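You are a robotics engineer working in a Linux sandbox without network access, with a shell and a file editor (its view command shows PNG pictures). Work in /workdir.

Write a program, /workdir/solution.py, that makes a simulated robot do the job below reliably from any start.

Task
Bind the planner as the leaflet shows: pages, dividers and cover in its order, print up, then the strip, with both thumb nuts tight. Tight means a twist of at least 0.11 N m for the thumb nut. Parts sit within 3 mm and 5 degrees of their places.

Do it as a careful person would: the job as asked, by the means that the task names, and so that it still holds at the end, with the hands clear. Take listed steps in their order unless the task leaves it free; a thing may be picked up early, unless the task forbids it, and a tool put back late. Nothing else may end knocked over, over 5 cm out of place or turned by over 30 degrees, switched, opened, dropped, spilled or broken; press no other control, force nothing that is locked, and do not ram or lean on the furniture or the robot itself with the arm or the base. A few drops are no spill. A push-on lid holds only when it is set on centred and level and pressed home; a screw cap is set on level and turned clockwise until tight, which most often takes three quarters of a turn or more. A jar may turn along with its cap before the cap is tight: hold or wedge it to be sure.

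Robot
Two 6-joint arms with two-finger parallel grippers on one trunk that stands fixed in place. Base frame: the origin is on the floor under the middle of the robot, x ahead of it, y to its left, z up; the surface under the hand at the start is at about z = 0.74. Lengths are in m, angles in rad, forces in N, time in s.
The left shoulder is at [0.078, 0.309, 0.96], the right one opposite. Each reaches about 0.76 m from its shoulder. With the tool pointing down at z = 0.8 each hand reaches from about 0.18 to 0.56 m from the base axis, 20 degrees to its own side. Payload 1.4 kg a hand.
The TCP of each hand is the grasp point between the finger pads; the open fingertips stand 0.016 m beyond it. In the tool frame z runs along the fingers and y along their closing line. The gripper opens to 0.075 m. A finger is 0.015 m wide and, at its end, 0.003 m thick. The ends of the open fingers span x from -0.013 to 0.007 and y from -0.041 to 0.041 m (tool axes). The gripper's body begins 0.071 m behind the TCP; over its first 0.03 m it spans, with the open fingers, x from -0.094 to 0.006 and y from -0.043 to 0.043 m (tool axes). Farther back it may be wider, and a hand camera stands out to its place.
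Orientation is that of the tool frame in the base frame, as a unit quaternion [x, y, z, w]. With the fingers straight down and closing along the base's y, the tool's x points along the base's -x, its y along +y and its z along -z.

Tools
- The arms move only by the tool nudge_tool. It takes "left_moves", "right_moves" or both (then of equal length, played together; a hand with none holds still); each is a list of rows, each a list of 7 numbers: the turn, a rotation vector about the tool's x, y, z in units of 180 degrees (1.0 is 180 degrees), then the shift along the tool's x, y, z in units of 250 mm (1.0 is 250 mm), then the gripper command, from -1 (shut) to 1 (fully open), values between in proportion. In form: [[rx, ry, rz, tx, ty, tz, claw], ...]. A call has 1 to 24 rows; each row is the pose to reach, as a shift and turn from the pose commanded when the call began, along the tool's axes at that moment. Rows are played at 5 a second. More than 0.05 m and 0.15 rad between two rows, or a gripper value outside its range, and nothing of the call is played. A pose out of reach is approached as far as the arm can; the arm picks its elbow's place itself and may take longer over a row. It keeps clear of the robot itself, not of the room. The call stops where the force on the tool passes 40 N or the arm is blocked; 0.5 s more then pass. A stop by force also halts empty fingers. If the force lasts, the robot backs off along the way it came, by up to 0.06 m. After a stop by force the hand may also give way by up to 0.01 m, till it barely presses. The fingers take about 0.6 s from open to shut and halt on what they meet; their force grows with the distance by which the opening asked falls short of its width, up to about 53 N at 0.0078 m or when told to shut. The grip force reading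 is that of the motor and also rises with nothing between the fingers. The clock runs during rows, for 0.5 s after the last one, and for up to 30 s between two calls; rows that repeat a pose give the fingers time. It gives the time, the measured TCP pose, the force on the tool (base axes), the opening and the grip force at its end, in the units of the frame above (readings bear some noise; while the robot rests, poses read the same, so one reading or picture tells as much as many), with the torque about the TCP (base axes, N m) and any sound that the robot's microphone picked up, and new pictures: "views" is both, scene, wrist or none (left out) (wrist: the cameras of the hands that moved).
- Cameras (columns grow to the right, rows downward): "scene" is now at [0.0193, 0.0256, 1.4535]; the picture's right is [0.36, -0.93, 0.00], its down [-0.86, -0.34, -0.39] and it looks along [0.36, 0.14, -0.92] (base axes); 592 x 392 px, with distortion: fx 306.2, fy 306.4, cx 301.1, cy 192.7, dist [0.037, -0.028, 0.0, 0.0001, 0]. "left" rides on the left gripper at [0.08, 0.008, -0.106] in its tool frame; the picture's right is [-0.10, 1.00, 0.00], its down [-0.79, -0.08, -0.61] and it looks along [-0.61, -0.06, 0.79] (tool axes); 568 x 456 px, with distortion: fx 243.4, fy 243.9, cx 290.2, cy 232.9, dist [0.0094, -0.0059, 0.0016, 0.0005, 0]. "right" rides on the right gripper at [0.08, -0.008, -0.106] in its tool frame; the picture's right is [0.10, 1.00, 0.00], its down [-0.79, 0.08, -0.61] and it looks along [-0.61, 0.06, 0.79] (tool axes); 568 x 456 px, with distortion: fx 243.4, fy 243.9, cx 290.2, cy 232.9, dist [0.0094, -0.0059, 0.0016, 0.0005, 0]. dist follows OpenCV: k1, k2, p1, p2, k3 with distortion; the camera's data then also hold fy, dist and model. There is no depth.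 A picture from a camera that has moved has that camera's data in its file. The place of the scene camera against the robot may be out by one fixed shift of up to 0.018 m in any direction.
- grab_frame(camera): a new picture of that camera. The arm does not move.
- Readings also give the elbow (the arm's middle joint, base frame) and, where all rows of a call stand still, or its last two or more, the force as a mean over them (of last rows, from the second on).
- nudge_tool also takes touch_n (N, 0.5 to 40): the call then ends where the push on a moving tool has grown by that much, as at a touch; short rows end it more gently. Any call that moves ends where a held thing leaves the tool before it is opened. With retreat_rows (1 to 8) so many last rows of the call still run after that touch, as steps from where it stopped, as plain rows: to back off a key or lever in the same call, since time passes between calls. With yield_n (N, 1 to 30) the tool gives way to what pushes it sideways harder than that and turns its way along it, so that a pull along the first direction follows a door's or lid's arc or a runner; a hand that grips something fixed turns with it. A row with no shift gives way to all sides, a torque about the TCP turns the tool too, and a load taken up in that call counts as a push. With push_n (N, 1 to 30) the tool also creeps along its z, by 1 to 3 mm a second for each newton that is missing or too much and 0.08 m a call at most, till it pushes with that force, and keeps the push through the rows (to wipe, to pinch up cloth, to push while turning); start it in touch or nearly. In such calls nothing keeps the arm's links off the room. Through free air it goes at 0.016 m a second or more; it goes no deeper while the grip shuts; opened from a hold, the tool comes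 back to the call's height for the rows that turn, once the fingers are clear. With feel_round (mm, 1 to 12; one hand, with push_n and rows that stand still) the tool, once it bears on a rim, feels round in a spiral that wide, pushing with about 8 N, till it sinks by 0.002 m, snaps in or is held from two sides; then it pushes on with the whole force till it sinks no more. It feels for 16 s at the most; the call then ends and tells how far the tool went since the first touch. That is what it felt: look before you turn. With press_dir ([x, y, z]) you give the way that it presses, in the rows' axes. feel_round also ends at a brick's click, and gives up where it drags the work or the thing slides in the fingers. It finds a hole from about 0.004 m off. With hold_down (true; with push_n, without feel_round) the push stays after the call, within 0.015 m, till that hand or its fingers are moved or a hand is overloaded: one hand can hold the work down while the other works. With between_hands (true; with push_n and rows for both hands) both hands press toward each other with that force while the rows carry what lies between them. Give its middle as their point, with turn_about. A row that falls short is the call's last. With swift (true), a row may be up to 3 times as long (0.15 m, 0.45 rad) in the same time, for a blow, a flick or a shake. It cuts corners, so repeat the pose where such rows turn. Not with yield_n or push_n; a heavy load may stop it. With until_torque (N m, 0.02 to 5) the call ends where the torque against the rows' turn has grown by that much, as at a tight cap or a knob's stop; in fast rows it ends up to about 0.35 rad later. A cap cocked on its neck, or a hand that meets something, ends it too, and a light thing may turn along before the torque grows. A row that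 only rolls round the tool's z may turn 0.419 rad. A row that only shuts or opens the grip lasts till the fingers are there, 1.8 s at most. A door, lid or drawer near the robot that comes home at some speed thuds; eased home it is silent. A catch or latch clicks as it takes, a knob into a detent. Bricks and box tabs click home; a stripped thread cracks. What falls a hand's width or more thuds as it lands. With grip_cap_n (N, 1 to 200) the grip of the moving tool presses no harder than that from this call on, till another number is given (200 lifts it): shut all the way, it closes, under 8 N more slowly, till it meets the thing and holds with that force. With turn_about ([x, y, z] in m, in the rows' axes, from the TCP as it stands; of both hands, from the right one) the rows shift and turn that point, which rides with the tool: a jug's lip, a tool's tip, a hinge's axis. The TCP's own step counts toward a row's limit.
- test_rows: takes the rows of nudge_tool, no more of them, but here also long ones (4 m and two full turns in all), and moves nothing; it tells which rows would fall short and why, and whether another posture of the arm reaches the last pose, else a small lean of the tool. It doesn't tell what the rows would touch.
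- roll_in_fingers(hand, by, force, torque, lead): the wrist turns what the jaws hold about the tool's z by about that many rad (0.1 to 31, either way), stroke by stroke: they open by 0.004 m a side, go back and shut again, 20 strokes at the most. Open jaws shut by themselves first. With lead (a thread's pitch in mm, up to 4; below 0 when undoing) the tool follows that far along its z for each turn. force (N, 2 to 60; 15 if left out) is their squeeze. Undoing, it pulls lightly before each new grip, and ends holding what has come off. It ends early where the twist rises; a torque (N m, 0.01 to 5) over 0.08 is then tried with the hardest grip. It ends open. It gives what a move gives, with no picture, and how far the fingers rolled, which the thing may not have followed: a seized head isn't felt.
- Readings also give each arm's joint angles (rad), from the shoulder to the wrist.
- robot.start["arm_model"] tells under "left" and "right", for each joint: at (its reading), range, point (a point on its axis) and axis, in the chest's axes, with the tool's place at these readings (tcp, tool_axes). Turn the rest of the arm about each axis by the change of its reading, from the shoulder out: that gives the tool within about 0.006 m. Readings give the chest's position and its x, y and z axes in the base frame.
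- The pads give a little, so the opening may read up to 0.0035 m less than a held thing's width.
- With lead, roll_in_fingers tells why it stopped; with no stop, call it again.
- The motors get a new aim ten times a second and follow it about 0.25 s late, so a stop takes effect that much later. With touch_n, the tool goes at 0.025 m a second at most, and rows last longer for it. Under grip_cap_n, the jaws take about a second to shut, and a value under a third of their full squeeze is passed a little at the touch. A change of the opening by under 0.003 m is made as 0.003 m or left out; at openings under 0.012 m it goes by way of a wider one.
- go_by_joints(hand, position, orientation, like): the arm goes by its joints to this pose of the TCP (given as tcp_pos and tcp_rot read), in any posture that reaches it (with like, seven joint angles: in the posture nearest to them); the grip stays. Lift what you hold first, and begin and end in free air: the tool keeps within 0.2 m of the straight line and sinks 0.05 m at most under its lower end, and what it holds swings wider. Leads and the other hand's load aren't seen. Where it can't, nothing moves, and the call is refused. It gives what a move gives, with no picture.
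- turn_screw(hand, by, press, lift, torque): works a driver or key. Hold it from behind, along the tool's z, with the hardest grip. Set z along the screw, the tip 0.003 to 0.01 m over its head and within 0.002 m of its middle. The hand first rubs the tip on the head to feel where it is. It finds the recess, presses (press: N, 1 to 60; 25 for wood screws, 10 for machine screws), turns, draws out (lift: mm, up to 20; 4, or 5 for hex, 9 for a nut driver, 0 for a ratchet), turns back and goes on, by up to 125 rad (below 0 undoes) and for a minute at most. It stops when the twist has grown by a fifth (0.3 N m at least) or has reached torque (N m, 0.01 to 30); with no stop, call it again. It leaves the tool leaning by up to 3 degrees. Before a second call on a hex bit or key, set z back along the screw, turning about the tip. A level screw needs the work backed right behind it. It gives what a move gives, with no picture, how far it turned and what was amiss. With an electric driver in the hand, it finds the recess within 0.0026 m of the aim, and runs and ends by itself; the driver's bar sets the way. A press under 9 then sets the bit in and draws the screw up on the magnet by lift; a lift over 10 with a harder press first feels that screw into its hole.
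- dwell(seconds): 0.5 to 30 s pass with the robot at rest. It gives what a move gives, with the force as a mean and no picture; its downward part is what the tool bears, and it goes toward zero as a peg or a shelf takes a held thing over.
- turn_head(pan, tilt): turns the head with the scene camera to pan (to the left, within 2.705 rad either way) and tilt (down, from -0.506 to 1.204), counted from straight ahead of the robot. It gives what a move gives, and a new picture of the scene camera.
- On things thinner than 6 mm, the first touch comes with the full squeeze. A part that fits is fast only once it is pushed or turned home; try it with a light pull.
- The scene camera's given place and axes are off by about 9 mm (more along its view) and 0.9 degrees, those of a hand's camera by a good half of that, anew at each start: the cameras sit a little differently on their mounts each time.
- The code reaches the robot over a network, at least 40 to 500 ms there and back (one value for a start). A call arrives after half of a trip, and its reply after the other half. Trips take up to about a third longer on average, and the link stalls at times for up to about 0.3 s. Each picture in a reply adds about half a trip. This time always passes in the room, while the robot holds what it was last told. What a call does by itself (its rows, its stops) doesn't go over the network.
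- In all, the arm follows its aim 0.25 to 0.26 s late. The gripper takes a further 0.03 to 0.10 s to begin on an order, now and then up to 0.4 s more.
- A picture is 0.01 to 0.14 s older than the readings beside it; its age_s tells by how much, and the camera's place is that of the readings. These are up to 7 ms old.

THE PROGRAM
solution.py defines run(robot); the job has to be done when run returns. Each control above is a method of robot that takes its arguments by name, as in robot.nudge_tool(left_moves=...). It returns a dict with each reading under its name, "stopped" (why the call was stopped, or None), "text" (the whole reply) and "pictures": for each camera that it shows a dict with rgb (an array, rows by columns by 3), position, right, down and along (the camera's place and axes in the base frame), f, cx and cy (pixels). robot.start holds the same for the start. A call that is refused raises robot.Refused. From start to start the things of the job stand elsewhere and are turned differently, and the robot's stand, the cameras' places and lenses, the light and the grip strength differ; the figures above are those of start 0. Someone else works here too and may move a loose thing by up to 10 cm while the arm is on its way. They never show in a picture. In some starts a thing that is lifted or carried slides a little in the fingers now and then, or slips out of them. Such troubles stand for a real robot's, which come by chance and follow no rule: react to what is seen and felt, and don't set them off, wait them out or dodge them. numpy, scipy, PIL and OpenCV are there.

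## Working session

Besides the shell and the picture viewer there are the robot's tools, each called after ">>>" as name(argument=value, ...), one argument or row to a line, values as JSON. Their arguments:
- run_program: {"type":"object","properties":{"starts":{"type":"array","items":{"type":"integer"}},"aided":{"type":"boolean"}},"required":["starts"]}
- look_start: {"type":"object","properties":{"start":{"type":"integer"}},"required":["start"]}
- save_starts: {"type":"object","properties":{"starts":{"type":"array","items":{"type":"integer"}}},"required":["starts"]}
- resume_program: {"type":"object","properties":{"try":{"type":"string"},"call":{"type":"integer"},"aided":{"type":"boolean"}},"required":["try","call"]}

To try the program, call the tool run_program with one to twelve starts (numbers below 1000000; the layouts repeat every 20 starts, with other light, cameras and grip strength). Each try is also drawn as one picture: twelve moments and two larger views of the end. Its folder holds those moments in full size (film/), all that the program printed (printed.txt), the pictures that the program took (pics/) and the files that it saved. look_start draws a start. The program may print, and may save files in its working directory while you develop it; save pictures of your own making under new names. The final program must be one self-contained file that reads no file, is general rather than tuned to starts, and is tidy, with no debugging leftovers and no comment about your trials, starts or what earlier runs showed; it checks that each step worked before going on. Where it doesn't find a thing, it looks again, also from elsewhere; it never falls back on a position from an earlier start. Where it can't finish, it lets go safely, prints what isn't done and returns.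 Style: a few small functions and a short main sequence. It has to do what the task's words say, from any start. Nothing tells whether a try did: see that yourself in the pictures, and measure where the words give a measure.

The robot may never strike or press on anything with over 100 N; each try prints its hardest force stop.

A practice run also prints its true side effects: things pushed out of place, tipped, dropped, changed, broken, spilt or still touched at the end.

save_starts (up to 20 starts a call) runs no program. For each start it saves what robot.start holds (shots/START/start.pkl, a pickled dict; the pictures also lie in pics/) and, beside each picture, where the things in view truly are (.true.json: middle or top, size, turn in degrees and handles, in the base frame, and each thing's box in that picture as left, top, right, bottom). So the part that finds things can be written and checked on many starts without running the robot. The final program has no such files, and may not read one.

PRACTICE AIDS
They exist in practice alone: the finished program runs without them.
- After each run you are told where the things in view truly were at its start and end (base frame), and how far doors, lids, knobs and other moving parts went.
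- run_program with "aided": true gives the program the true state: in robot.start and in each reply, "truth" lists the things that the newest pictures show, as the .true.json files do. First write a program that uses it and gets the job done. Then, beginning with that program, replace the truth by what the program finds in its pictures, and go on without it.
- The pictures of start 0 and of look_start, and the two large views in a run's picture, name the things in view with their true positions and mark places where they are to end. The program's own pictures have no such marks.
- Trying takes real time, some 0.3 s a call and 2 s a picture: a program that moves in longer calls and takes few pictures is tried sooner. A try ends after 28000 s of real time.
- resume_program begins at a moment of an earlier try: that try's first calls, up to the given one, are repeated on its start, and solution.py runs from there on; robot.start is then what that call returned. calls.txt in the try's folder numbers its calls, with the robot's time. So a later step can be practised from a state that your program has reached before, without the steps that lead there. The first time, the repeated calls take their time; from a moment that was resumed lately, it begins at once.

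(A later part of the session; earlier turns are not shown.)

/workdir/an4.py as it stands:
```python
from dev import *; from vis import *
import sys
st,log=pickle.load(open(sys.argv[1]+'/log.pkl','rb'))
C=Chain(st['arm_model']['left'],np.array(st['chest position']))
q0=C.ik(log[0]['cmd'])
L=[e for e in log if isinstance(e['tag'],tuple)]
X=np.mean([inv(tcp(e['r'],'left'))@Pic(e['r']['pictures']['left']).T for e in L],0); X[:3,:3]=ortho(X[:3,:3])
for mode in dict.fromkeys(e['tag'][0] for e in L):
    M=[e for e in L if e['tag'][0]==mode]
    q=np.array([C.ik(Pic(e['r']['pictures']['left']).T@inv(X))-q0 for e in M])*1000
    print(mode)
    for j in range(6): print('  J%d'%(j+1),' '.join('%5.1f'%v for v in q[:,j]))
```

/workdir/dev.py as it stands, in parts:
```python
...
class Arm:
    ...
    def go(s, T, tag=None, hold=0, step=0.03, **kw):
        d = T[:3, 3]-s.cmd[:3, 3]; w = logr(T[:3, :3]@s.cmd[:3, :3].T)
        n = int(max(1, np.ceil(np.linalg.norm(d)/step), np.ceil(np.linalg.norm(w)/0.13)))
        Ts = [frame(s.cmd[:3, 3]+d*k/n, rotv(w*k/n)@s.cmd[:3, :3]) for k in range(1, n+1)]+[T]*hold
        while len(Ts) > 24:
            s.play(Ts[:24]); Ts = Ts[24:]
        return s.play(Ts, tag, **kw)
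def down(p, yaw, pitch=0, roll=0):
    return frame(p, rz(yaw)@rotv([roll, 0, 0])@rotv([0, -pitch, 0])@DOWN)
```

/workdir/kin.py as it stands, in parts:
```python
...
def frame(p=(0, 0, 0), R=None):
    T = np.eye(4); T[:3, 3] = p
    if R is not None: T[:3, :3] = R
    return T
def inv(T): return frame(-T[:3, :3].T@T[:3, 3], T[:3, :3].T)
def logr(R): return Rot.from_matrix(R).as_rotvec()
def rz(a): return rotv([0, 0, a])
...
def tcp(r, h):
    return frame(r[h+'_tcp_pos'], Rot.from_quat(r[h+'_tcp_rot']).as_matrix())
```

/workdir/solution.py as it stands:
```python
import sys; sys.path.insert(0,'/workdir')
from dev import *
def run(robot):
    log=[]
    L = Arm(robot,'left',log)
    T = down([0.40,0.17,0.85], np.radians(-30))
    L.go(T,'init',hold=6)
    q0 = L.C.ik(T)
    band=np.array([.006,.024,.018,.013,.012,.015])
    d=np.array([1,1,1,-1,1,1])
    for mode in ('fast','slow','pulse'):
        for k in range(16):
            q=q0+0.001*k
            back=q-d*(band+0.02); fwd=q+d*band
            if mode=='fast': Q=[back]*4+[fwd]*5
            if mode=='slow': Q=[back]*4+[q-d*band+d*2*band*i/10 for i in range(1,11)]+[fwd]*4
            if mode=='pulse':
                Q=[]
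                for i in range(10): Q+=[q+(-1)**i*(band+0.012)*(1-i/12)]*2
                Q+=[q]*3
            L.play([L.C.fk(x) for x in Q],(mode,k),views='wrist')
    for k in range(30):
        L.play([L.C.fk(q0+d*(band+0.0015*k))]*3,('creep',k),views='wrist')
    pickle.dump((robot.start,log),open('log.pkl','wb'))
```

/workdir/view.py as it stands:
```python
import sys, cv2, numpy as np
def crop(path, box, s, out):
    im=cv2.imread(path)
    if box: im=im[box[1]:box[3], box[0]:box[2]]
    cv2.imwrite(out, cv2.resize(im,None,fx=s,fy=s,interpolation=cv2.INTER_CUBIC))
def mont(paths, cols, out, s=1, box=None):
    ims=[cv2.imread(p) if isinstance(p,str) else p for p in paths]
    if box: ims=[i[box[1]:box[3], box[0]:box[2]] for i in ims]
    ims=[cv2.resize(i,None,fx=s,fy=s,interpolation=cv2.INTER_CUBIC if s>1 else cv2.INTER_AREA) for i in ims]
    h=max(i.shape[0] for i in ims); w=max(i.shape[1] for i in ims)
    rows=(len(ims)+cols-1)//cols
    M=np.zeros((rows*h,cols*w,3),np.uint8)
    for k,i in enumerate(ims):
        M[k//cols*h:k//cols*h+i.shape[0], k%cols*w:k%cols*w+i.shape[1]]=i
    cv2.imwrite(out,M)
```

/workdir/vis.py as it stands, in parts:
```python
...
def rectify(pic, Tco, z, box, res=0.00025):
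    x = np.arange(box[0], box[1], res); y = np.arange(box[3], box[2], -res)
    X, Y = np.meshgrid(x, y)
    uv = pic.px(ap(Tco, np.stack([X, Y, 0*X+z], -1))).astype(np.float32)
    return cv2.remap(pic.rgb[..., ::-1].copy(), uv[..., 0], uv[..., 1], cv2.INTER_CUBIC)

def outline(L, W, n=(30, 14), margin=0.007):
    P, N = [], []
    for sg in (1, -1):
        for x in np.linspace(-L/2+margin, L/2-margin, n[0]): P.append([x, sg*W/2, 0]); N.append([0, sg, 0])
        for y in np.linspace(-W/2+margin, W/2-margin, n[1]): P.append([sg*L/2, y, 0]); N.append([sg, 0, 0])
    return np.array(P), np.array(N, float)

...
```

>>> run_program(
  starts=[2],
)

```text
start 2: the program crashed; ended at 44 s after 18 calls; force stops 0; side effects: none; picture: runs/006_start2/film.png
truly, at the start (base frame, m): planner back cover middle [0.441, 0.102, 0.764], turned -125.0 degrees; green page block middle [0.347, 0.365, 0.756], turned 15.0 degrees; green divider middle [0.348, -0.263, 0.753], turned 0.0 degrees; yellow page block middle [0.369, 0.28, 0.756], turned 15.0 degrees; yellow divider middle [0.348, -0.087, 0.753], turned 0.0 degrees; pink page block middle [0.324, 0.45, 0.756], turned 15.0 degrees; pink divider middle [0.348, -0.175, 0.753], turned 0.0 degrees; planner front cover middle [0.492, 0.403, 0.753], turned -75.0 degrees; binding strip middle [0.495, -0.225, 0.754], turned -90.0 degrees; thumb nut middle [0.526, -0.072, 0.751], turned -166.0 degrees; thumb nut middle [0.512, -0.022, 0.747], turned 15.0 degrees; brown divider tray middle [0.4, -0.175, 0.746], turned -90.0 degrees; grey page tray middle [0.4, 0.379, 0.746], turned -75.0 degrees
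truly, at the end (base frame, m): planner back cover middle [0.441, 0.102, 0.764], turned -125.0 degrees; green page block middle [0.347, 0.365, 0.756], turned 15.0 degrees; green divider middle [0.348, -0.263, 0.753], turned 0.0 degrees; yellow page block middle [0.369, 0.28, 0.756], turned 15.0 degrees; yellow divider middle [0.348, -0.087, 0.753], turned 0.0 degrees; pink divider middle [0.348, -0.175, 0.753], turned 0.0 degrees; planner front cover middle [0.492, 0.403, 0.753], turned -75.0 degrees; binding strip middle [0.495, -0.225, 0.754], turned -90.0 degrees; thumb nut middle [0.526, -0.072, 0.751], turned -166.0 degrees; thumb nut middle [0.512, -0.022, 0.747], turned 15.0 degrees; grey page tray middle [0.4, 0.379, 0.746], turned -75.0 degrees; brown divider tray middle [0.4, -0.175, 0.746], turned -90.0 degrees; planner leaflet middle [0.745, 0.134, 0.873], turned -84.0 degrees
Traceback (most recent call last):
  File "solution.py", line 21, in run
    L.play([L.C.fk(x) for x in Q],(mode,k),views='wrist')
    ~~~~~~^^^^^^^^^^^^^^^^^^^^^^^^^^^^^^^^^^^^^^^^^^^^^^^
  File "/workdir/dev.py", line 14, in play
    s.r = s.robot.nudge_tool(**{s.h+'_moves': rows}, views=views, **kw)
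          ~~~~~~~~~~~~~~~~~~^^^^^^^^^^^^^^^^^^^^^^^^^^^^^^^^^^^^^^^^^^^
Refused: row 1 steps farther than a row can; nothing moved
```

```bash
cd /workdir; python3 an4.py runs/006*
```

```text
Traceback (most recent call last):
  File "/workdir/an4.py", line 3, in <module>
    st,log=pickle.load(open(sys.argv[1]+'/log.pkl','rb'))
                       ~~~~^^^^^^^^^^^^^^^^^^^^^^^^^^^^^
FileNotFoundError: [Errno 2] No such file or directory: 'runs/006_start2/log.pkl'
```

```bash
cd /workdir; python3 - <<'EOF'
s=open('solution.py').read()
s=s.replace("Q=[back]*4+[fwd]*5","Q=[q]+[back]*4+[q]+[fwd]*5").replace("Q=[back]*4+[q-d","Q=[q]+[back]*4+[q-d")
s=s.replace("Q=[]\n","Q=[q]\n").replace("Q+=[q+(-1)**i*(band+0.012)*(1-i/12)]*2","Q+=[q+(-1)**i*np.array([1,1,-1,-1,1,1])*(band+0.012)*(1-i/12)]*2")
open('solution.py','w').write(s)
EOF
```

```text
(no output)
```

>>> run_program(
  starts=[2],
  aided=true,
)

```text
start 2: the program ran to its end; ended at 249 s after 79 calls; force stops 0; side effects: none; picture: runs/007_start2/film.png
truly, at the start (base frame, m): planner back cover middle [0.441, 0.102, 0.764], turned -125.0 degrees; green page block middle [0.347, 0.365, 0.756], turned 15.0 degrees; green divider middle [0.348, -0.263, 0.753], turned 0.0 degrees; yellow page block middle [0.369, 0.28, 0.756], turned 15.0 degrees; yellow divider middle [0.348, -0.087, 0.753], turned 0.0 degrees; pink page block middle [0.324, 0.45, 0.756], turned 15.0 degrees; pink divider middle [0.348, -0.175, 0.753], turned 0.0 degrees; planner front cover middle [0.492, 0.403, 0.753], turned -75.0 degrees; binding strip middle [0.495, -0.225, 0.754], turned -90.0 degrees; thumb nut middle [0.526, -0.072, 0.751], turned -166.0 degrees; thumb nut middle [0.512,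 -0.022, 0.747], turned 15.0 degrees; brown divider tray middle [0.4, -0.175, 0.746], turned -90.0 degrees; grey page tray middle [0.4, 0.379, 0.746], turned -75.0 degrees
truly, at the end (base frame, m): planner back cover middle [0.441, 0.102, 0.764], turned -125.0 degrees; green page block middle [0.347, 0.365, 0.756], turned 15.0 degrees; green divider middle [0.348, -0.263, 0.753], turned 0.0 degrees; yellow page block middle [0.369, 0.28, 0.756], turned 15.0 degrees; yellow divider middle [0.348, -0.087, 0.753], turned 0.0 degrees; pink divider middle [0.348, -0.175, 0.753], turned 0.0 degrees; planner front cover middle [0.492, 0.403, 0.753], turned -75.0 degrees; binding strip middle [0.495, -0.225, 0.754], turned -90.0 degrees; thumb nut middle [0.526, -0.072, 0.751], turned -166.0 degrees; thumb nut middle [0.512, -0.022, 0.747], turned 15.0 degrees; grey page tray middle [0.4, 0.379, 0.746], turned -75.0 degrees; brown divider tray middle [0.4, -0.175, 0.746], turned -90.0 degrees; planner leaflet middle [0.745, 0.134, 0.873], turned -84.0 degrees
```

```bash
cd /workdir; python3 an4.py runs/007*
```

```text
fast
  J1   2.2   1.6  -4.1   1.4   1.3   5.7   6.2   6.1   4.5   8.7   8.5  11.3  12.1  13.5  15.4  16.7
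  J2   6.5   9.6   6.2  12.5   8.6   9.6  19.1  20.7  13.4  14.5  20.0  20.3  22.1  20.0  23.0  27.3
  J3  13.6   8.8  15.2   7.2  11.7  15.5   3.5   0.9  12.0  13.9  10.1  14.1  15.9  15.8  15.7  13.3
  J4 -10.5  -7.3  -5.1  -0.5  -0.9  -5.1  10.1  10.5   3.9   7.1  12.0   8.7   7.6  11.7   9.7  17.6
  J5   1.7   4.7   2.4   6.1   3.0   7.3   6.1   9.7   6.9  10.4   9.9  10.8  11.2  12.7  13.4  14.1
  J6   8.4   6.5   1.4   7.0   9.7  13.2  13.0  11.4  13.0  16.7  16.4  19.8  18.2  19.0  23.3  22.2
slow
  J1   0.0   1.5   3.3   2.7   2.9   6.4   5.8   4.8   6.6   7.4   8.5   9.7   9.5  12.4  12.8  13.3
  J2   5.0   7.5   9.2   3.9  12.7  10.3  17.6  16.1  16.5  12.4  24.8  14.8  24.3  22.0  22.0  24.0
  J3   2.9   9.1   5.8  12.4   8.9   8.0   7.6  13.3  12.2  16.1  11.2  21.3   3.6  12.7  19.9  19.6
  J4  -2.7  -5.2   0.5  -3.1  -1.7   0.4   6.9   1.1   2.5   3.0   5.9   3.5  13.5   9.8   7.2  11.1
  J5   3.3   1.1   4.1   3.8   1.9   6.9   8.6   6.8   7.9  10.2   8.2  11.1  12.2  13.6  16.5  17.4
  J6   9.3   9.8   6.8   7.9   8.2  16.4  12.2  14.8  12.5  14.9  19.2  15.8  19.1  17.2  19.4  26.0
pulse
  J1  -3.2   0.8   0.6   1.1   1.6   3.3   2.3   5.6   5.6   6.4   9.3   8.7   7.6  12.8  11.5  11.5
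  J2  10.3  14.7  17.8  16.1  13.9  15.9  23.2  17.1  22.0  22.8  24.9  25.0  26.3  29.1  29.0  27.7
  J3  -1.1  -3.6  -8.6  -2.6  -0.4  -4.6   1.4   2.3   3.5  -2.0   4.2   2.2  -1.7   7.4   7.7  10.3
  J4   5.5   0.9   4.7   5.6   5.5  10.2  10.0  11.0   7.0  14.8  11.7  15.7  19.1  14.3  14.5  16.8
  J5   0.4   2.8   2.4   3.0   4.9   5.3   4.6   7.5   8.1   8.9  10.6  10.1   9.9  14.3  13.5  15.0
  J6  -2.4  -0.1   0.8   1.3   2.6   3.0   7.4   7.9   9.6   7.2   9.8   9.3  11.6  12.6  16.7  15.9
creep
  J1   9.8   9.4   9.4   9.4  10.2  11.2  12.5  12.8  14.4  15.0  15.6  16.1  16.6  17.8  18.8  19.0  20.1  21.9  23.1  23.5  24.6  27.9  28.9  30.0  30.5  31.5  36.0  36.3  40.0  40.0
  J2  29.7  29.3  28.3  28.3  29.3  29.6  30.0  30.3  30.2  31.1  31.2  31.5  32.3  32.0  31.9  31.9  32.9  33.4  33.6  37.2  38.9  38.8  39.1  40.0  49.7  49.9  52.5  52.4  52.1  52.8
  J3   8.3   9.8  10.4  10.4   9.8   9.6   9.7   9.9  11.2  10.1  10.6  15.8  17.2  19.3  22.5  23.6  26.8  32.4  33.5  32.4  33.4  33.7  33.8  39.3  40.2  40.3  40.0  40.4  41.3  41.3
  J4  10.3   3.8  -2.3  -2.4  -7.8  -9.1  -8.9 -10.5  -9.9 -11.9 -12.2 -18.3 -20.8 -22.0 -23.7 -26.6 -29.1 -31.9 -32.9 -32.7 -33.0 -33.7 -33.8 -39.2 -39.2 -39.4 -39.6 -40.3 -40.6 -43.2
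  J5  16.7  16.2  16.0  16.1  16.4  16.4  16.4  16.4  17.5  17.6  17.7  17.7  17.4  21.4  21.5  21.6  22.0  25.3  29.7  29.9  29.7  29.7  29.7  33.8  33.6  33.7  37.2  37.3  40.2  40.5
  J6  16.6  16.4  16.7  16.7  16.8  17.1  18.9  19.3  22.9  24.2  24.0  24.2  24.6  24.8  25.3  25.3  27.1  27.8  36.2  36.4  36.4  39.4  40.7  41.3  41.7  42.1  45.0  46.0  48.5  48.4
```

```bash
cd /workdir
python3 -c "
from view import *
fs=[f'shots/{i}/pics/000_{h}.png' for i in (0,3,7,12,15,17) for h in ('left','right')]
mont(fs,3,'v/b.png',3,(190,175,390,300))
"
```

```text
(no output)
```

View /workdir/v/b.png

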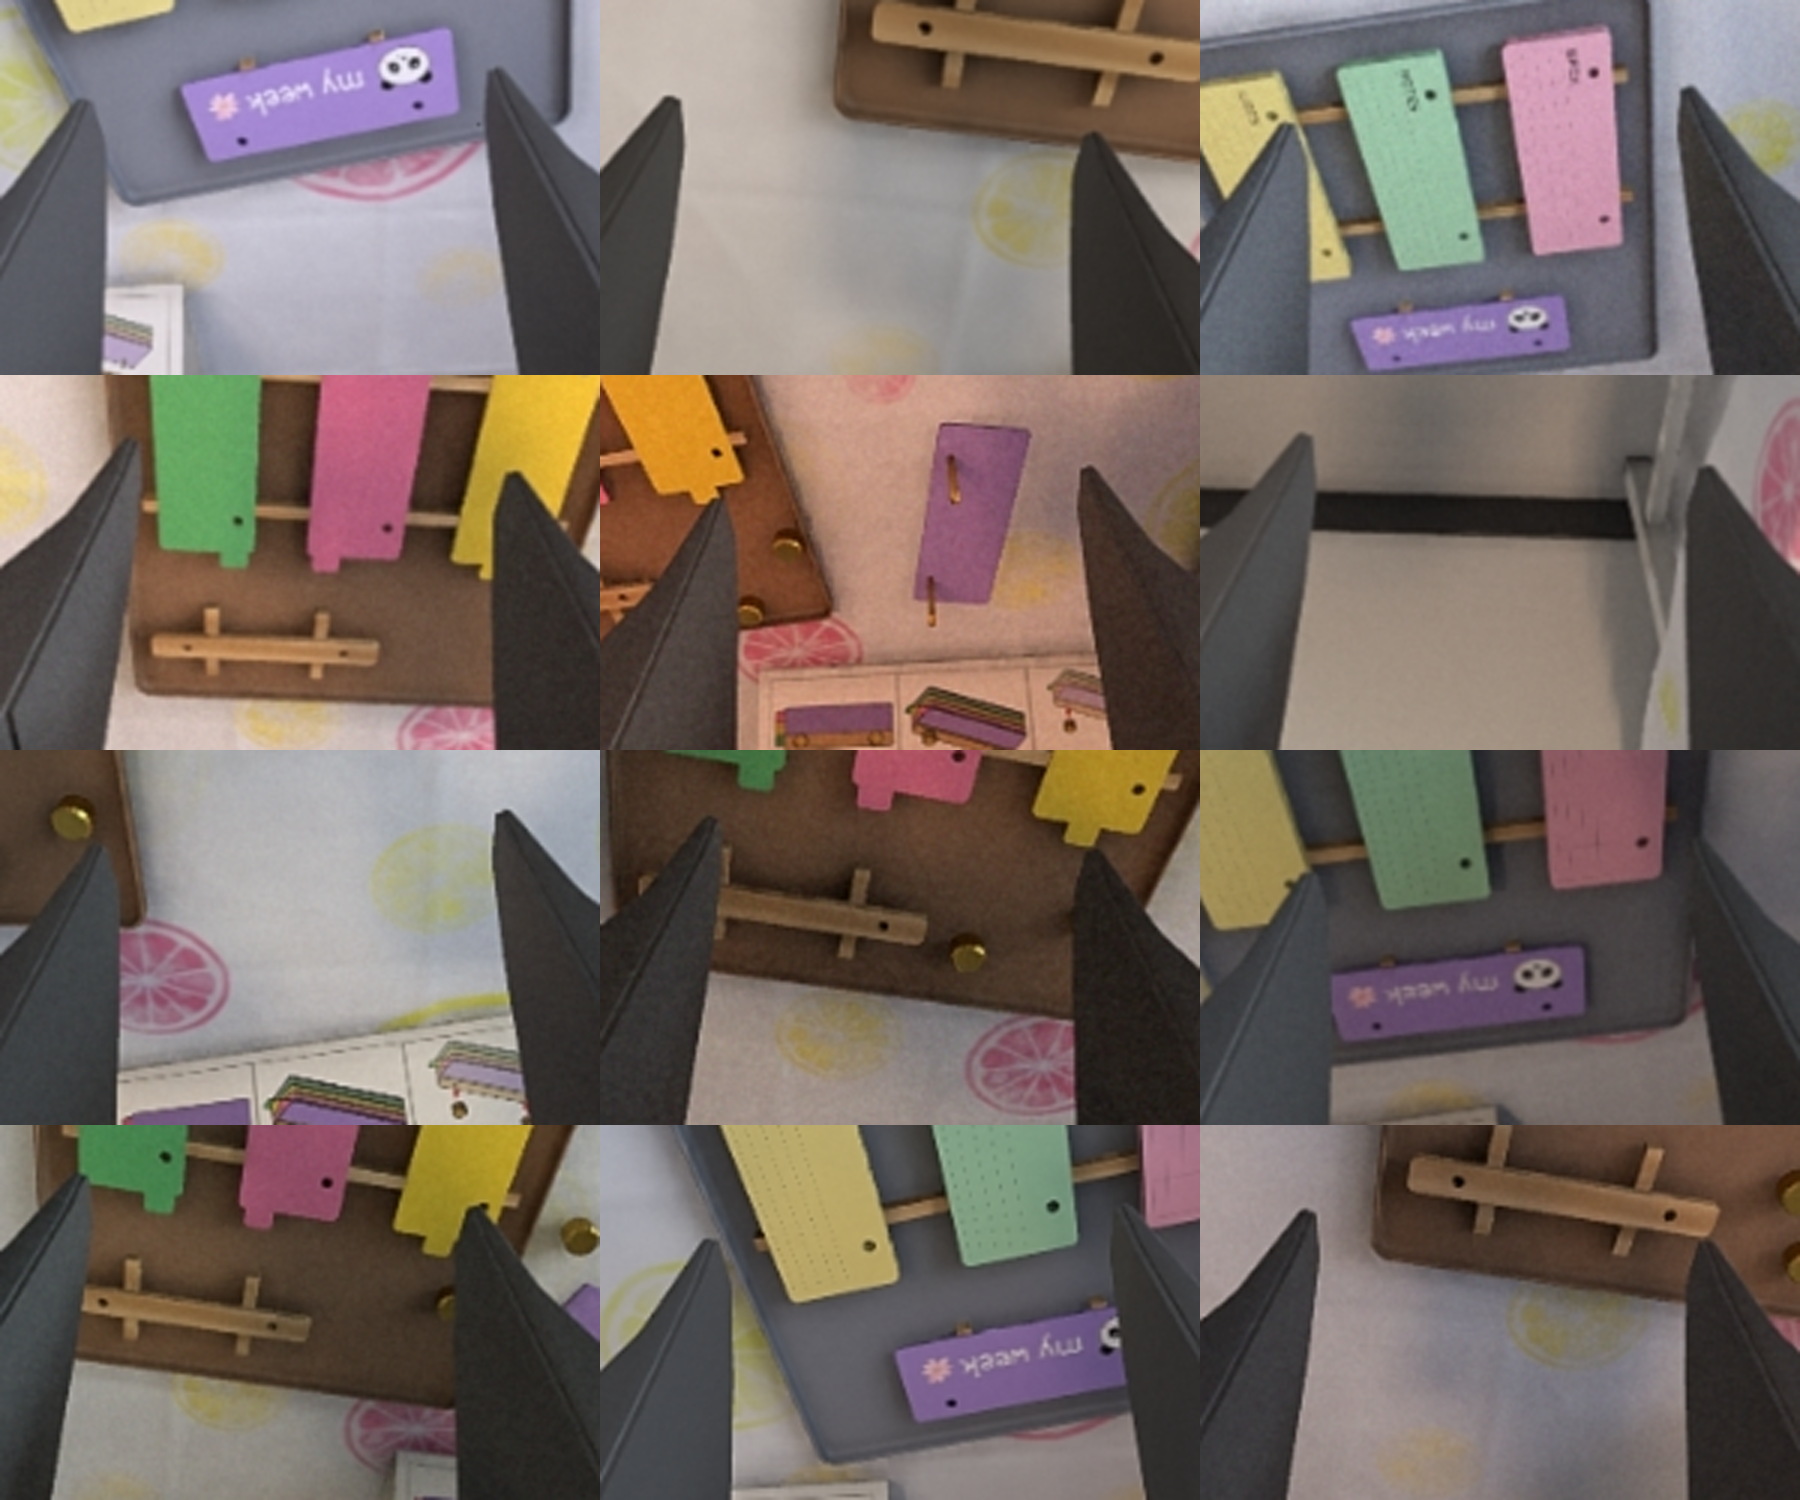

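```bash
cd /workdir
cat > solution.py <<'EOF'
import sys; sys.path.insert(0,'/workdir')
from dev import *
def run(robot):
    log=[]
    tr = {t['name']: t for t in robot.start['truth']}
    L = Arm(robot,'left',log); R=Arm(robot,'right',log)
    T = down([0.30,0.17,0.83], np.radians(0))
    L.go(T,'init',hold=4,views='wrist')
    for g in (0.5,0,-0.5,-1):
        L.g=g; r=L.go(T,('g',g),hold=6,views='wrist'); print(g,r['left_opening'],r['left_finger_force'])
    R.go(down([0.33,-0.06,0.87],np.radians(80),np.radians(40)),'obs',hold=4,views='wrist')
    R.go(down([0.33,0.02,0.86],np.radians(90),np.radians(65)),'obs',hold=4,views='both')
    R.go(down([0.33,-0.15,0.90],np.radians(0),0))
    b=tr['planner back cover']; c=np.array(b['centre']); yaw=np.radians(b['yaw']-180)
    L.g=1
    L.go(down([c[0],c[1],0.83],yaw),'above',hold=4,views='wrist')
    r=L.go(down([c[0],c[1],0.775],yaw),'low',hold=4,views='wrist')
    r=L.go(down([c[0],c[1],0.735],yaw),'touch',step=0.005,touch_n=3,views='wrist')
    print(r['text'][:700])
    r=L.robot.nudge_tool(left_moves=[[0,0,0,0,0,0,1]]*4); print(r['text'][:200])
    r=L.robot.nudge_tool(left_moves=[[0,0,0,0,0,0,-1]]*6,grip_cap_n=10,views='wrist'); print(r['text'][:300])
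    log.append(dict(h='left',tag='grip',cmd=L.cmd,r=r))
    L.cmd=tcp(r,'left'); L.g=-1
    r=L.go(frame([0,0,0.04])@L.cmd,'lift',hold=4,views='wrist'); print(r['text'][:300], r['truth'][0])
    r=L.go(down([0.30,0.17,0.79],0.3),'carry',hold=4,views='wrist')
    r=L.go(down([0.30,0.17,0.752],0.3),'put',hold=4,views='wrist'); print(r['text'][:300], r['truth'][0])
    L.g=1; L.go(L.cmd,hold=5)
    r=L.go(down([0.30,0.17,0.85],0.3),'up',hold=4,views='wrist')
    pickle.dump((robot.start,log),open('log.pkl','wb'))
EOF
cat > lg.py <<'EOF'
import sys,pickle,glob,cv2,numpy as np
from view import mont
def load(run):
    return pickle.load(open(glob.glob(f'/workdir/runs/{run}*')[0]+'/log.pkl','rb'))
def pics(log):
    return [(e['tag'],c,p) for e in log for c,p in (e['r'].get('pictures') or {}).items()]
def lab(t,p):
    im=p['rgb'][...,::-1].copy(); cv2.putText(im,str(t),(5,20),0,0.7,(0,0,255),2); return im
if __name__=='__main__':
    st,log=load(sys.argv[1]); P=pics(log)
    if len(sys.argv)>2: P=[P[int(i)] for i in sys.argv[2].split(',')]
    mont([lab(t,p) for t,c,p in P],4 if len(P)>9 else 3,'/workdir/v/b.png',0.8 if len(P)>9 else 1)
EOF
```

```text
(no output)
```

>>> run_program(
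  starts=[0],
  aided=true,
)

```text
start 0: the program ran to its end; ended at 47 s after 18 calls; force stops 0; side effects: none; picture: runs/008_start0/film.png
truly, at the start (base frame, m): planner back cover middle [0.412, 0.116, 0.764], turned 141.0 degrees; green page block middle [0.288, 0.427, 0.756], turned 11.0 degrees; green divider middle [0.276, -0.219, 0.753], turned -1.0 degrees; yellow page block middle [0.304, 0.341, 0.756], turned 11.0 degrees; yellow divider middle [0.279, -0.043, 0.753], turned -1.0 degrees; pink page block middle [0.272, 0.514, 0.756], turned 11.0 degrees; pink divider middle [0.277, -0.131, 0.753], turned -1.0 degrees; planner front cover middle [0.435, 0.455, 0.753], turned -79.0 degrees; binding strip middle [0.424, -0.183, 0.754], turned -91.0 degrees; thumb nut middle [0.454, -0.062, 0.751], turned 86.0 degrees; thumb nut middle [0.308, 0.03, 0.747], turned -9.0 degrees; brown divider tray middle [0.33, -0.132, 0.746], turned -91.0 degrees; grey page tray middle [0.342, 0.438, 0.746], turned -79.0 degrees
truly, at the end (base frame, m): planner back cover middle [0.292, 0.165, 0.764], turned -164.0 degrees; green page block middle [0.288, 0.427, 0.756], turned 11.0 degrees; green divider middle [0.276, -0.219, 0.753], turned -1.0 degrees; yellow page block middle [0.304, 0.341, 0.756], turned 11.0 degrees; yellow divider middle [0.279, -0.043, 0.753], turned -1.0 degrees; pink page block middle [0.272, 0.514, 0.756], turned 11.0 degrees; pink divider middle [0.277, -0.131, 0.753], turned -1.0 degrees; planner front cover middle [0.435, 0.455, 0.753], turned -79.0 degrees; binding strip middle [0.424, -0.183, 0.754], turned -91.0 degrees; thumb nut middle [0.454, -0.062, 0.751], turned 86.0 degrees; thumb nut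 middle [0.308, 0.03, 0.747], turned -9.0 degrees; brown divider tray middle [0.33, -0.132, 0.746], turned -91.0 degrees; grey page tray middle [0.342, 0.438, 0.746], turned -79.0 degrees; planner leaflet middle [0.691, 0.143, 0.873], turned -90.0 degrees
0.5 0.0561 0.0
0 0.0381 0.1
-0.5 0.0189 0.1
-1 0.0 41.1
STOP touch stopped in row 9 (left hand): the force on the tool changed by as much as was asked; the commanded pose now lies on the row's line, as far along as the tool got
t: 29.8
left_tcp_pos: [0.4168, 0.1128, 0.7568]
left_tcp_rot: [0.328, 0.945, -0.006, 0.01]
left_wrist_force: [1.2, -1.1, 0.7]
left_torque: [-0.08, 0.07, 0.0]
left_opening: 0.075
left_finger_force: 0.0
left_joint angles: [0.497, 0.885, 0.0, 1.464, 0.771, 1.562, -0.171]
left_elbow: [0.2571, 0.193, 1.127]
right_tcp_pos: [0.3271, -0.1472, 0.9019]
right_tcp_rot: [-0.008, 1.0, 0.009, 0.002]
right_wrist_force: [-0.7, -0.3, 0.4]
right_torque: [0.01, 0.03, 0.02]
right_opening: 0.075
right_finger_force: 0.0
right_joint angles: [0.452, 0.314, 0.0, 1.775, 1.042, 1.557, 0.436]
right_elbow: [0.151, -0.2561, 1.211]
left joints allow a turn about the tool's z of: [1.92, -2.269]
chest position: [-0.0, -0.0, 0
t: 31.3
left_tcp_pos: [0.4168, 0.1128, 0.7569]
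left_tcp_rot: [0.328, 0.945, -0.006, 0.01]
left_wrist_force: [-0.4, 1.3, 0.2]
left_mean force: [0.1, 0.06, 0.67]
left_torque: [-0.04, 0.02, -0.01]
left_o
t: 34.5
left_tcp_pos: [0.4167, 0.1128, 0.7569]
left_tcp_rot: [0.328, 0.945, -0.006, 0.01]
left_wrist_force: [1.0, -0.3, 0.0]
left_mean force: [0.34, -0.12, -0.06]
left_torque: [0.0, -0.02, 0.0]
left_opening: 0.0558
left_finger_force: 10.0
left_joint angles: [0.497, 0.883, 0.0, 1.464, 0.771, 1.562, -
t: 36.4
left_tcp_pos: [0.4111, 0.1164, 0.7833]
left_tcp_rot: [0.328, 0.945, -0.004, -0.004]
left_wrist_force: [0.1, 0.7, -2.5]
left_mean force: [-0.17, 0.03, -1.73]
left_torque: [-0.01, 0.0, 0.02]
left_opening: 0.0558
left_finger_force: 10.2
left_joint angles: [0.497, 0.838, 0.0, 1.44, 0.871, 1.562, {'name': 'planner back cover', 'centre': [0.405, 0.118, 0.789], 'size': [0.15, 0.056, 0.048], 'yaw': 141.0, 'tilt': 1, 'foot_top_z': [0.764, 0.814]}
t: 41.4
left_tcp_pos: [0.2974, 0.1688, 0.7566]
left_tcp_rot: [-0.143, 0.99, -0.001, -0.006]
left_wrist_force: [0.1, 0.3, 3.7]
left_mean force: [-0.07, -0.07, 3.01]
left_torque: [0.09, 0.09, -0.06]
left_opening: 0.0558
left_finger_force: 9.3
left_joint angles: [0.398, 0.499, 0.0, 2.197, 0.454, 1.564, {'name': 'planner back cover', 'centre': [0.291, 0.166, 0.764], 'size': [0.15, 0.056, 0.048], 'yaw': -164.0, 'tilt': 1, 'foot_top_z': [0.74, 0.789]}
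```

```bash
cd /workdir; python3 lg.py 008
```

```text
(no output)
```

View /workdir/v/b.png

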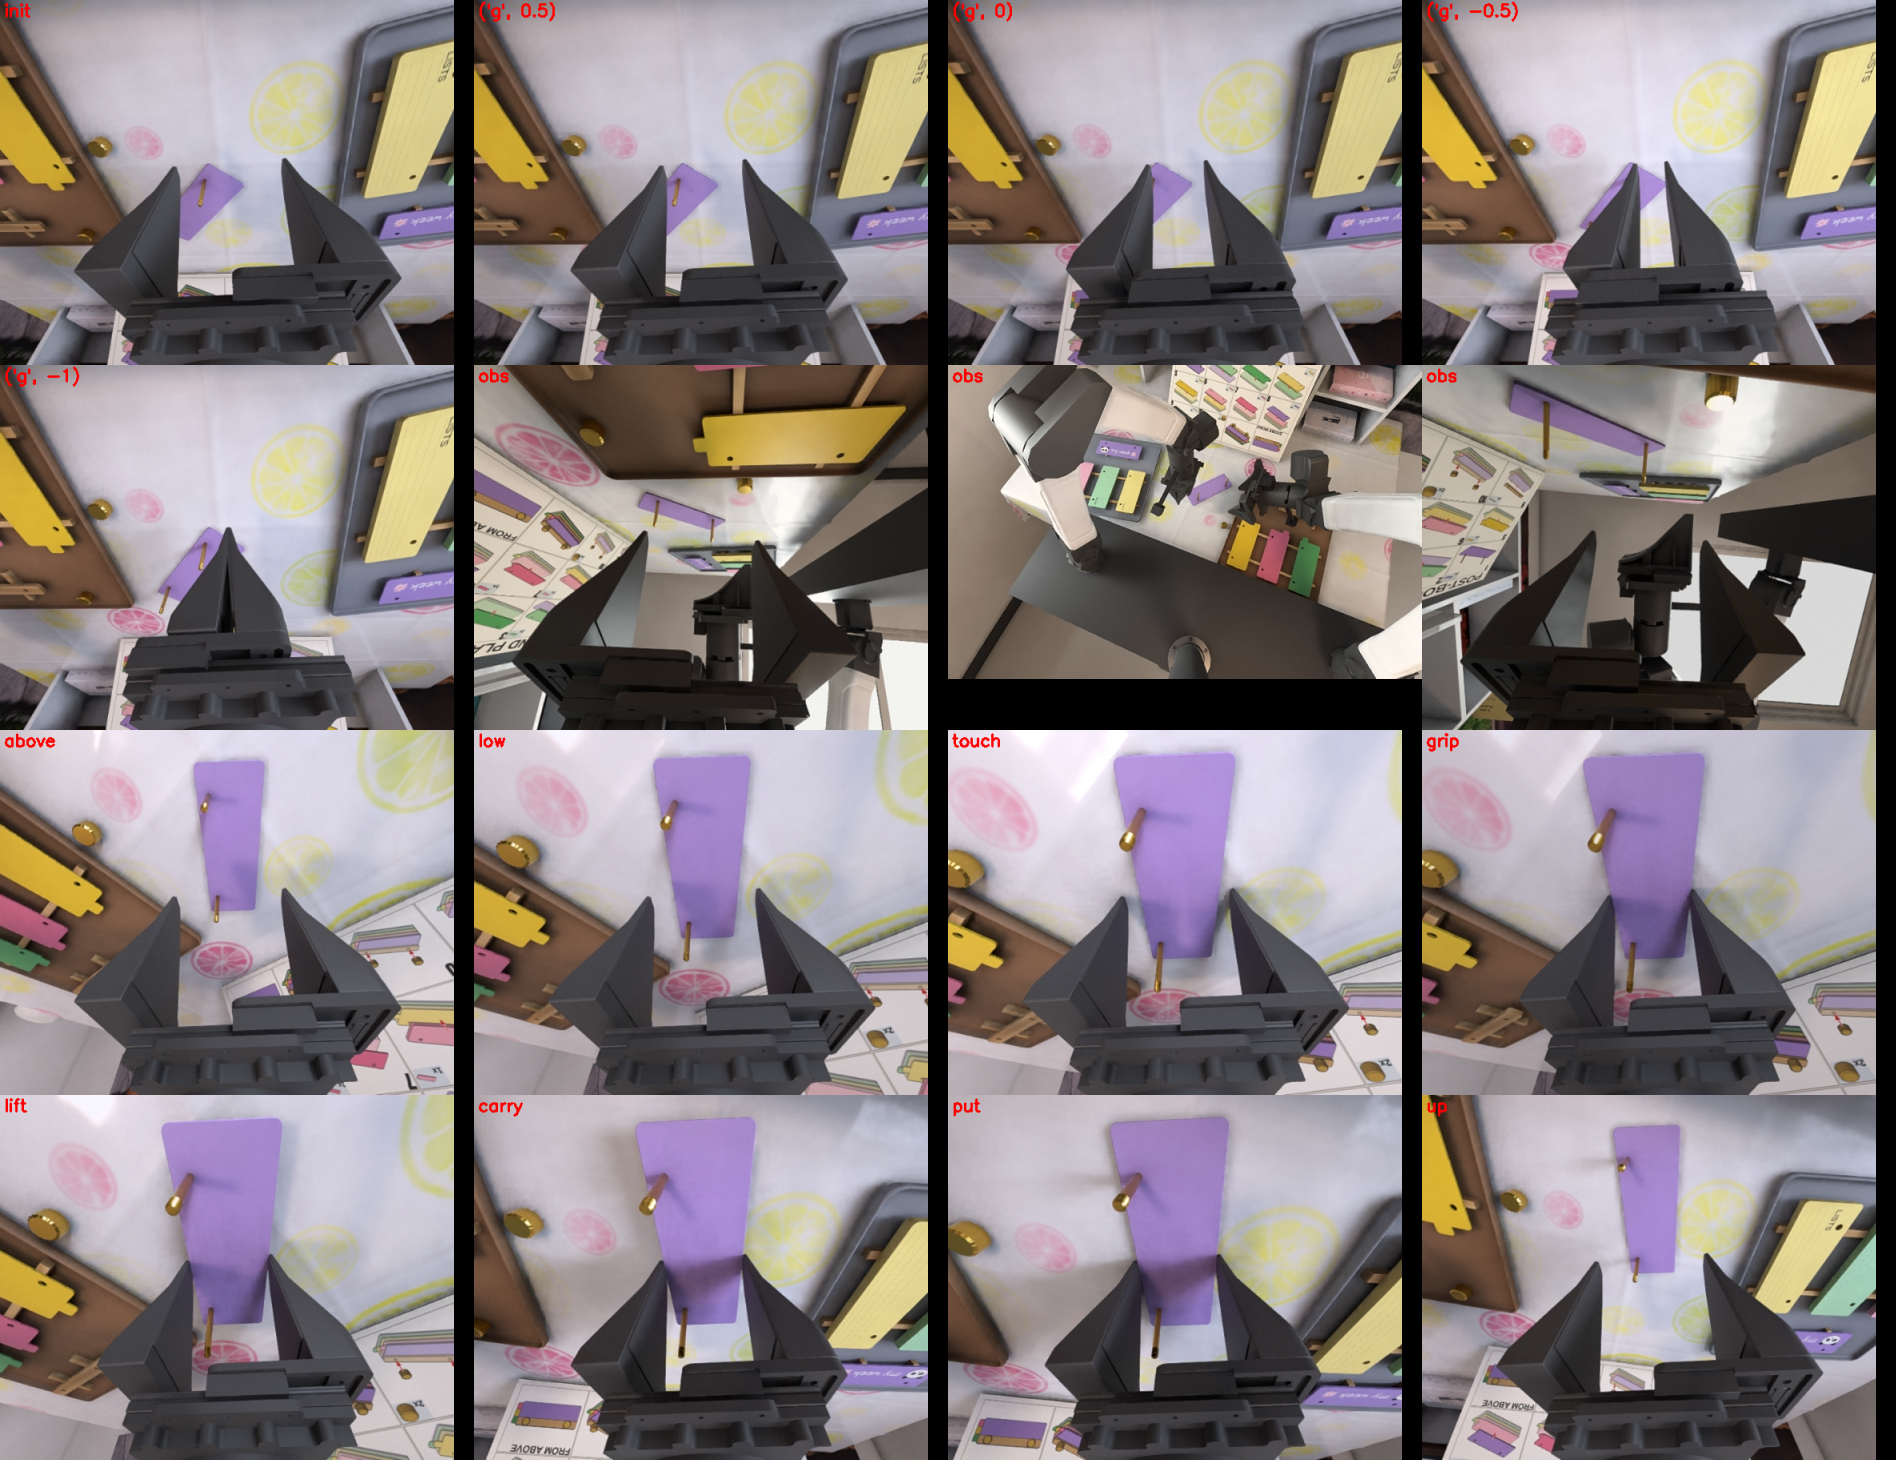

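```bash
cd /workdir
cat > an5.py <<'EOF'
from dev import *; from vis import *; from view import mont; from lg import *
st,log=load('008'); Ps=pics(log)
ims=[]
for i in (9,10):
    pic=Pic(Ps[i][2])
    T=inv(pic.T)@frame([.412,.116,0.743],rz(np.radians(141)))
    P,N=outline(.15,.056)
    T2,r=fit(pic,T,P,N,(20,12,6,3,2))
    W=pic.T@T2
    print(W[:3,3],np.degrees(logr(rz(-np.radians(141))@W[:3,:3])),np.median(abs(r)))
    cam=inv(T2)[:3,3]
    for sx in (1,-1):
        b=np.array([sx*.052,.018,0]); v=b-cam; v[2]=0; v/=np.linalg.norm(v); u=np.cross(v,[0,0,1])
        Tp=T2@frame(b,np.array([u,[0,0,1],np.cross(u,[0,0,1])]).T)
        im=rectify(pic,Tp,0,(-.008,.008,-.008,.056),0.00008)
        for z in range(0,56,5): cv2.line(im,(0,int((.056-z/1000)/.00008)),(15,int((.056-z/1000)/.00008)),(0,0,255))
        for x in (-2.5,2.5): cv2.line(im,(int((8+x)/.08),0),(int((8+x)/.08),60),(0,0,255))
        ims.append(im)
    print(cam)
im=Ps[7][2]['rgb'][...,::-1]
ims.append(cv2.resize(im[20:160,120:320],None,fx=4,fy=4,interpolation=cv2.INTER_CUBIC))
ims.append(cv2.resize(im[170:310,230:380],None,fx=4,fy=4,interpolation=cv2.INTER_CUBIC))
cv2.imwrite('v/a.png',np.hstack([np.pad(i,((0,800-i.shape[0]),(0,4),(0,0))) for i in ims[:5]]+[np.pad(ims[5][:,:],((0,240),(0,0),(0,0)))])[:,:2200])
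EOF
python3 an5.py
```

```text
[0.4087 0.1175 0.7449] [ 1.2616 -2.7698 -3.4225] 0.11412512690865484
[0.0803 0.0001 0.1407]
[0.4105 0.1168 0.7446] [ 1.1161 -2.7469 -3.265 ] 0.1199572490265138
[ 0.0793 -0.0009  0.1126]
```

View /workdir/v/a.png

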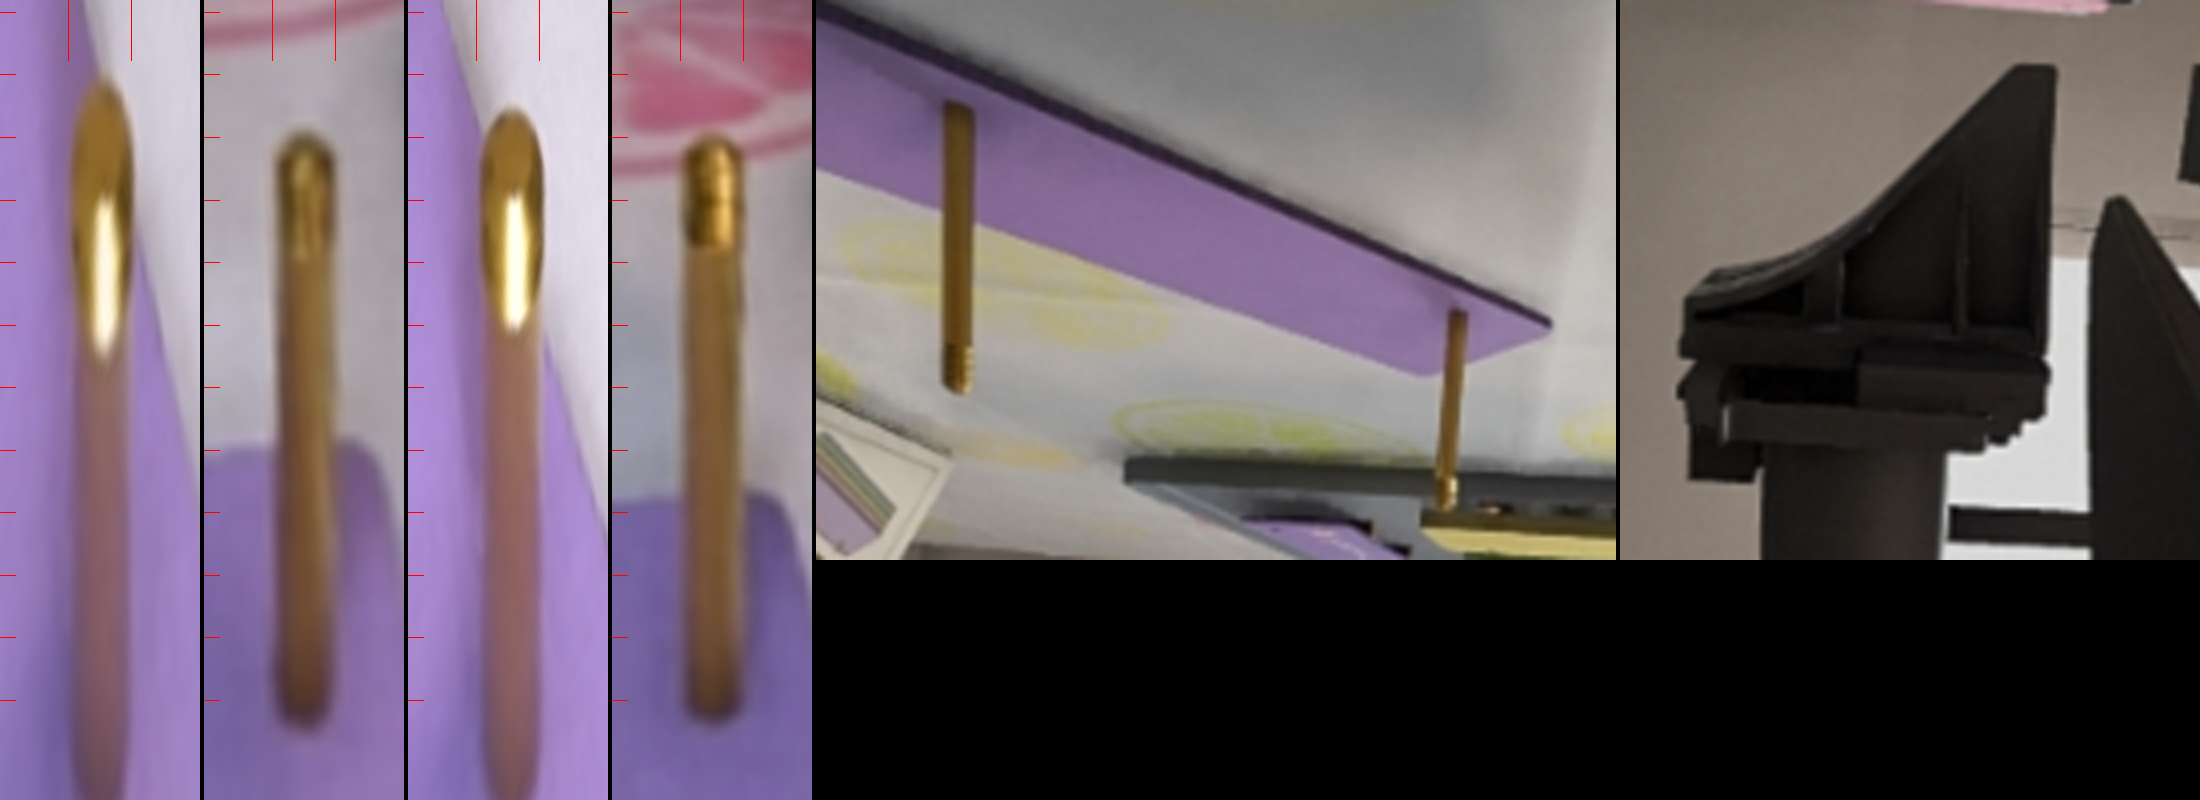

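```bash
cd /workdir
cat > an6.py <<'EOF'
from dev import *; from vis import *; import json
import matplotlib; matplotlib.use('Agg'); import matplotlib.pyplot as plt
cols={'green page block':'lightgreen','green divider':'g','yellow page block':'khaki','yellow divider':'gold','pink page block':'pink','pink divider':'deeppink','planner back cover':'purple','planner front cover':'violet','binding strip':'peru','brown divider tray':'saddlebrown','grey page tray':'grey'}
fig,ax=plt.subplots(1,2,figsize=(17,8))
for s in range(20):
    d=pickle.load(open(f'shots/{s}/start.pkl','rb'))
    tr={}
    for c in d['pictures']:
        for t in json.load(open(f'shots/{s}/pics/000_{c}.true.json'))['things']: tr[t['name']]=t
    bx=tr['planner back cover']['centre']
    for c,p in d['pictures'].items():
        pic=Pic(p)
        X,Y=np.meshgrid(np.arange(bx[0]-.1,bx[0]+.15,.005),np.arange(bx[1]-.6,bx[1]+.6,.005))
        Pc=ap(inv(pic.T),np.stack([X,Y,0*X+.74],-1).reshape(-1,3)); uv=pic.px(Pc)
        lim=392 if c=='scene' else 190
        ok=(Pc[:,2]>0.05)&(uv[:,0]>0)&(uv[:,0]<567)&(uv[:,1]>0)&(uv[:,1]<lim)
        v=pic.at(uv[ok])
        if len(v)<300: continue
        v=v[v.max(1)<250]
        m=v.min(1); w=np.median(v[m>np.percentile(m,80)],0)
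        for n,t in tr.items():
            if n not in cols: continue
            T=inv(pic.T)@frame([*t['centre'][:2],.744 if 'back' in n else t['foot_top_z'][1]],rz(np.radians(t['yaw'])))
            if 'tray' in n: P=np.array([[-.1,.1,0],[-.11,.1,0],[-.1,.11,0]])
            else: P=np.array([[x,y,0] for x in np.linspace(-.04,.04,9) for y in ((0,) if 'strip' in n else (-.008,0,.008))])
            uv=pic.px(ap(T,P))
            if (uv<0).any() or (uv[:,0]>560).any() or (uv[:,1]>lim).any(): continue
            k=np.median(pic.at(uv),0)/w
            l=np.log(k+0.03)
            mk='o' if c=='scene' else 'x'
            ax[0].plot(l[0]-l[1],l[2]-l[1],mk,color=cols[n])
            ax[1].plot(np.hypot(l[0]-l[1],l[2]-l[1]),k.max(),mk,color=cols[n])
ax[0].grid();ax[1].grid();plt.tight_layout();plt.savefig('v/a.png',dpi=80)
EOF
python3 an6.py
```

```text
Traceback (most recent call last):
  File "/workdir/an6.py", line 2, in <module>
    import matplotlib; matplotlib.use('Agg'); import matplotlib.pyplot as plt
    ^^^^^^^^^^^^^^^^^
ModuleNotFoundError: No module named 'matplotlib'
```

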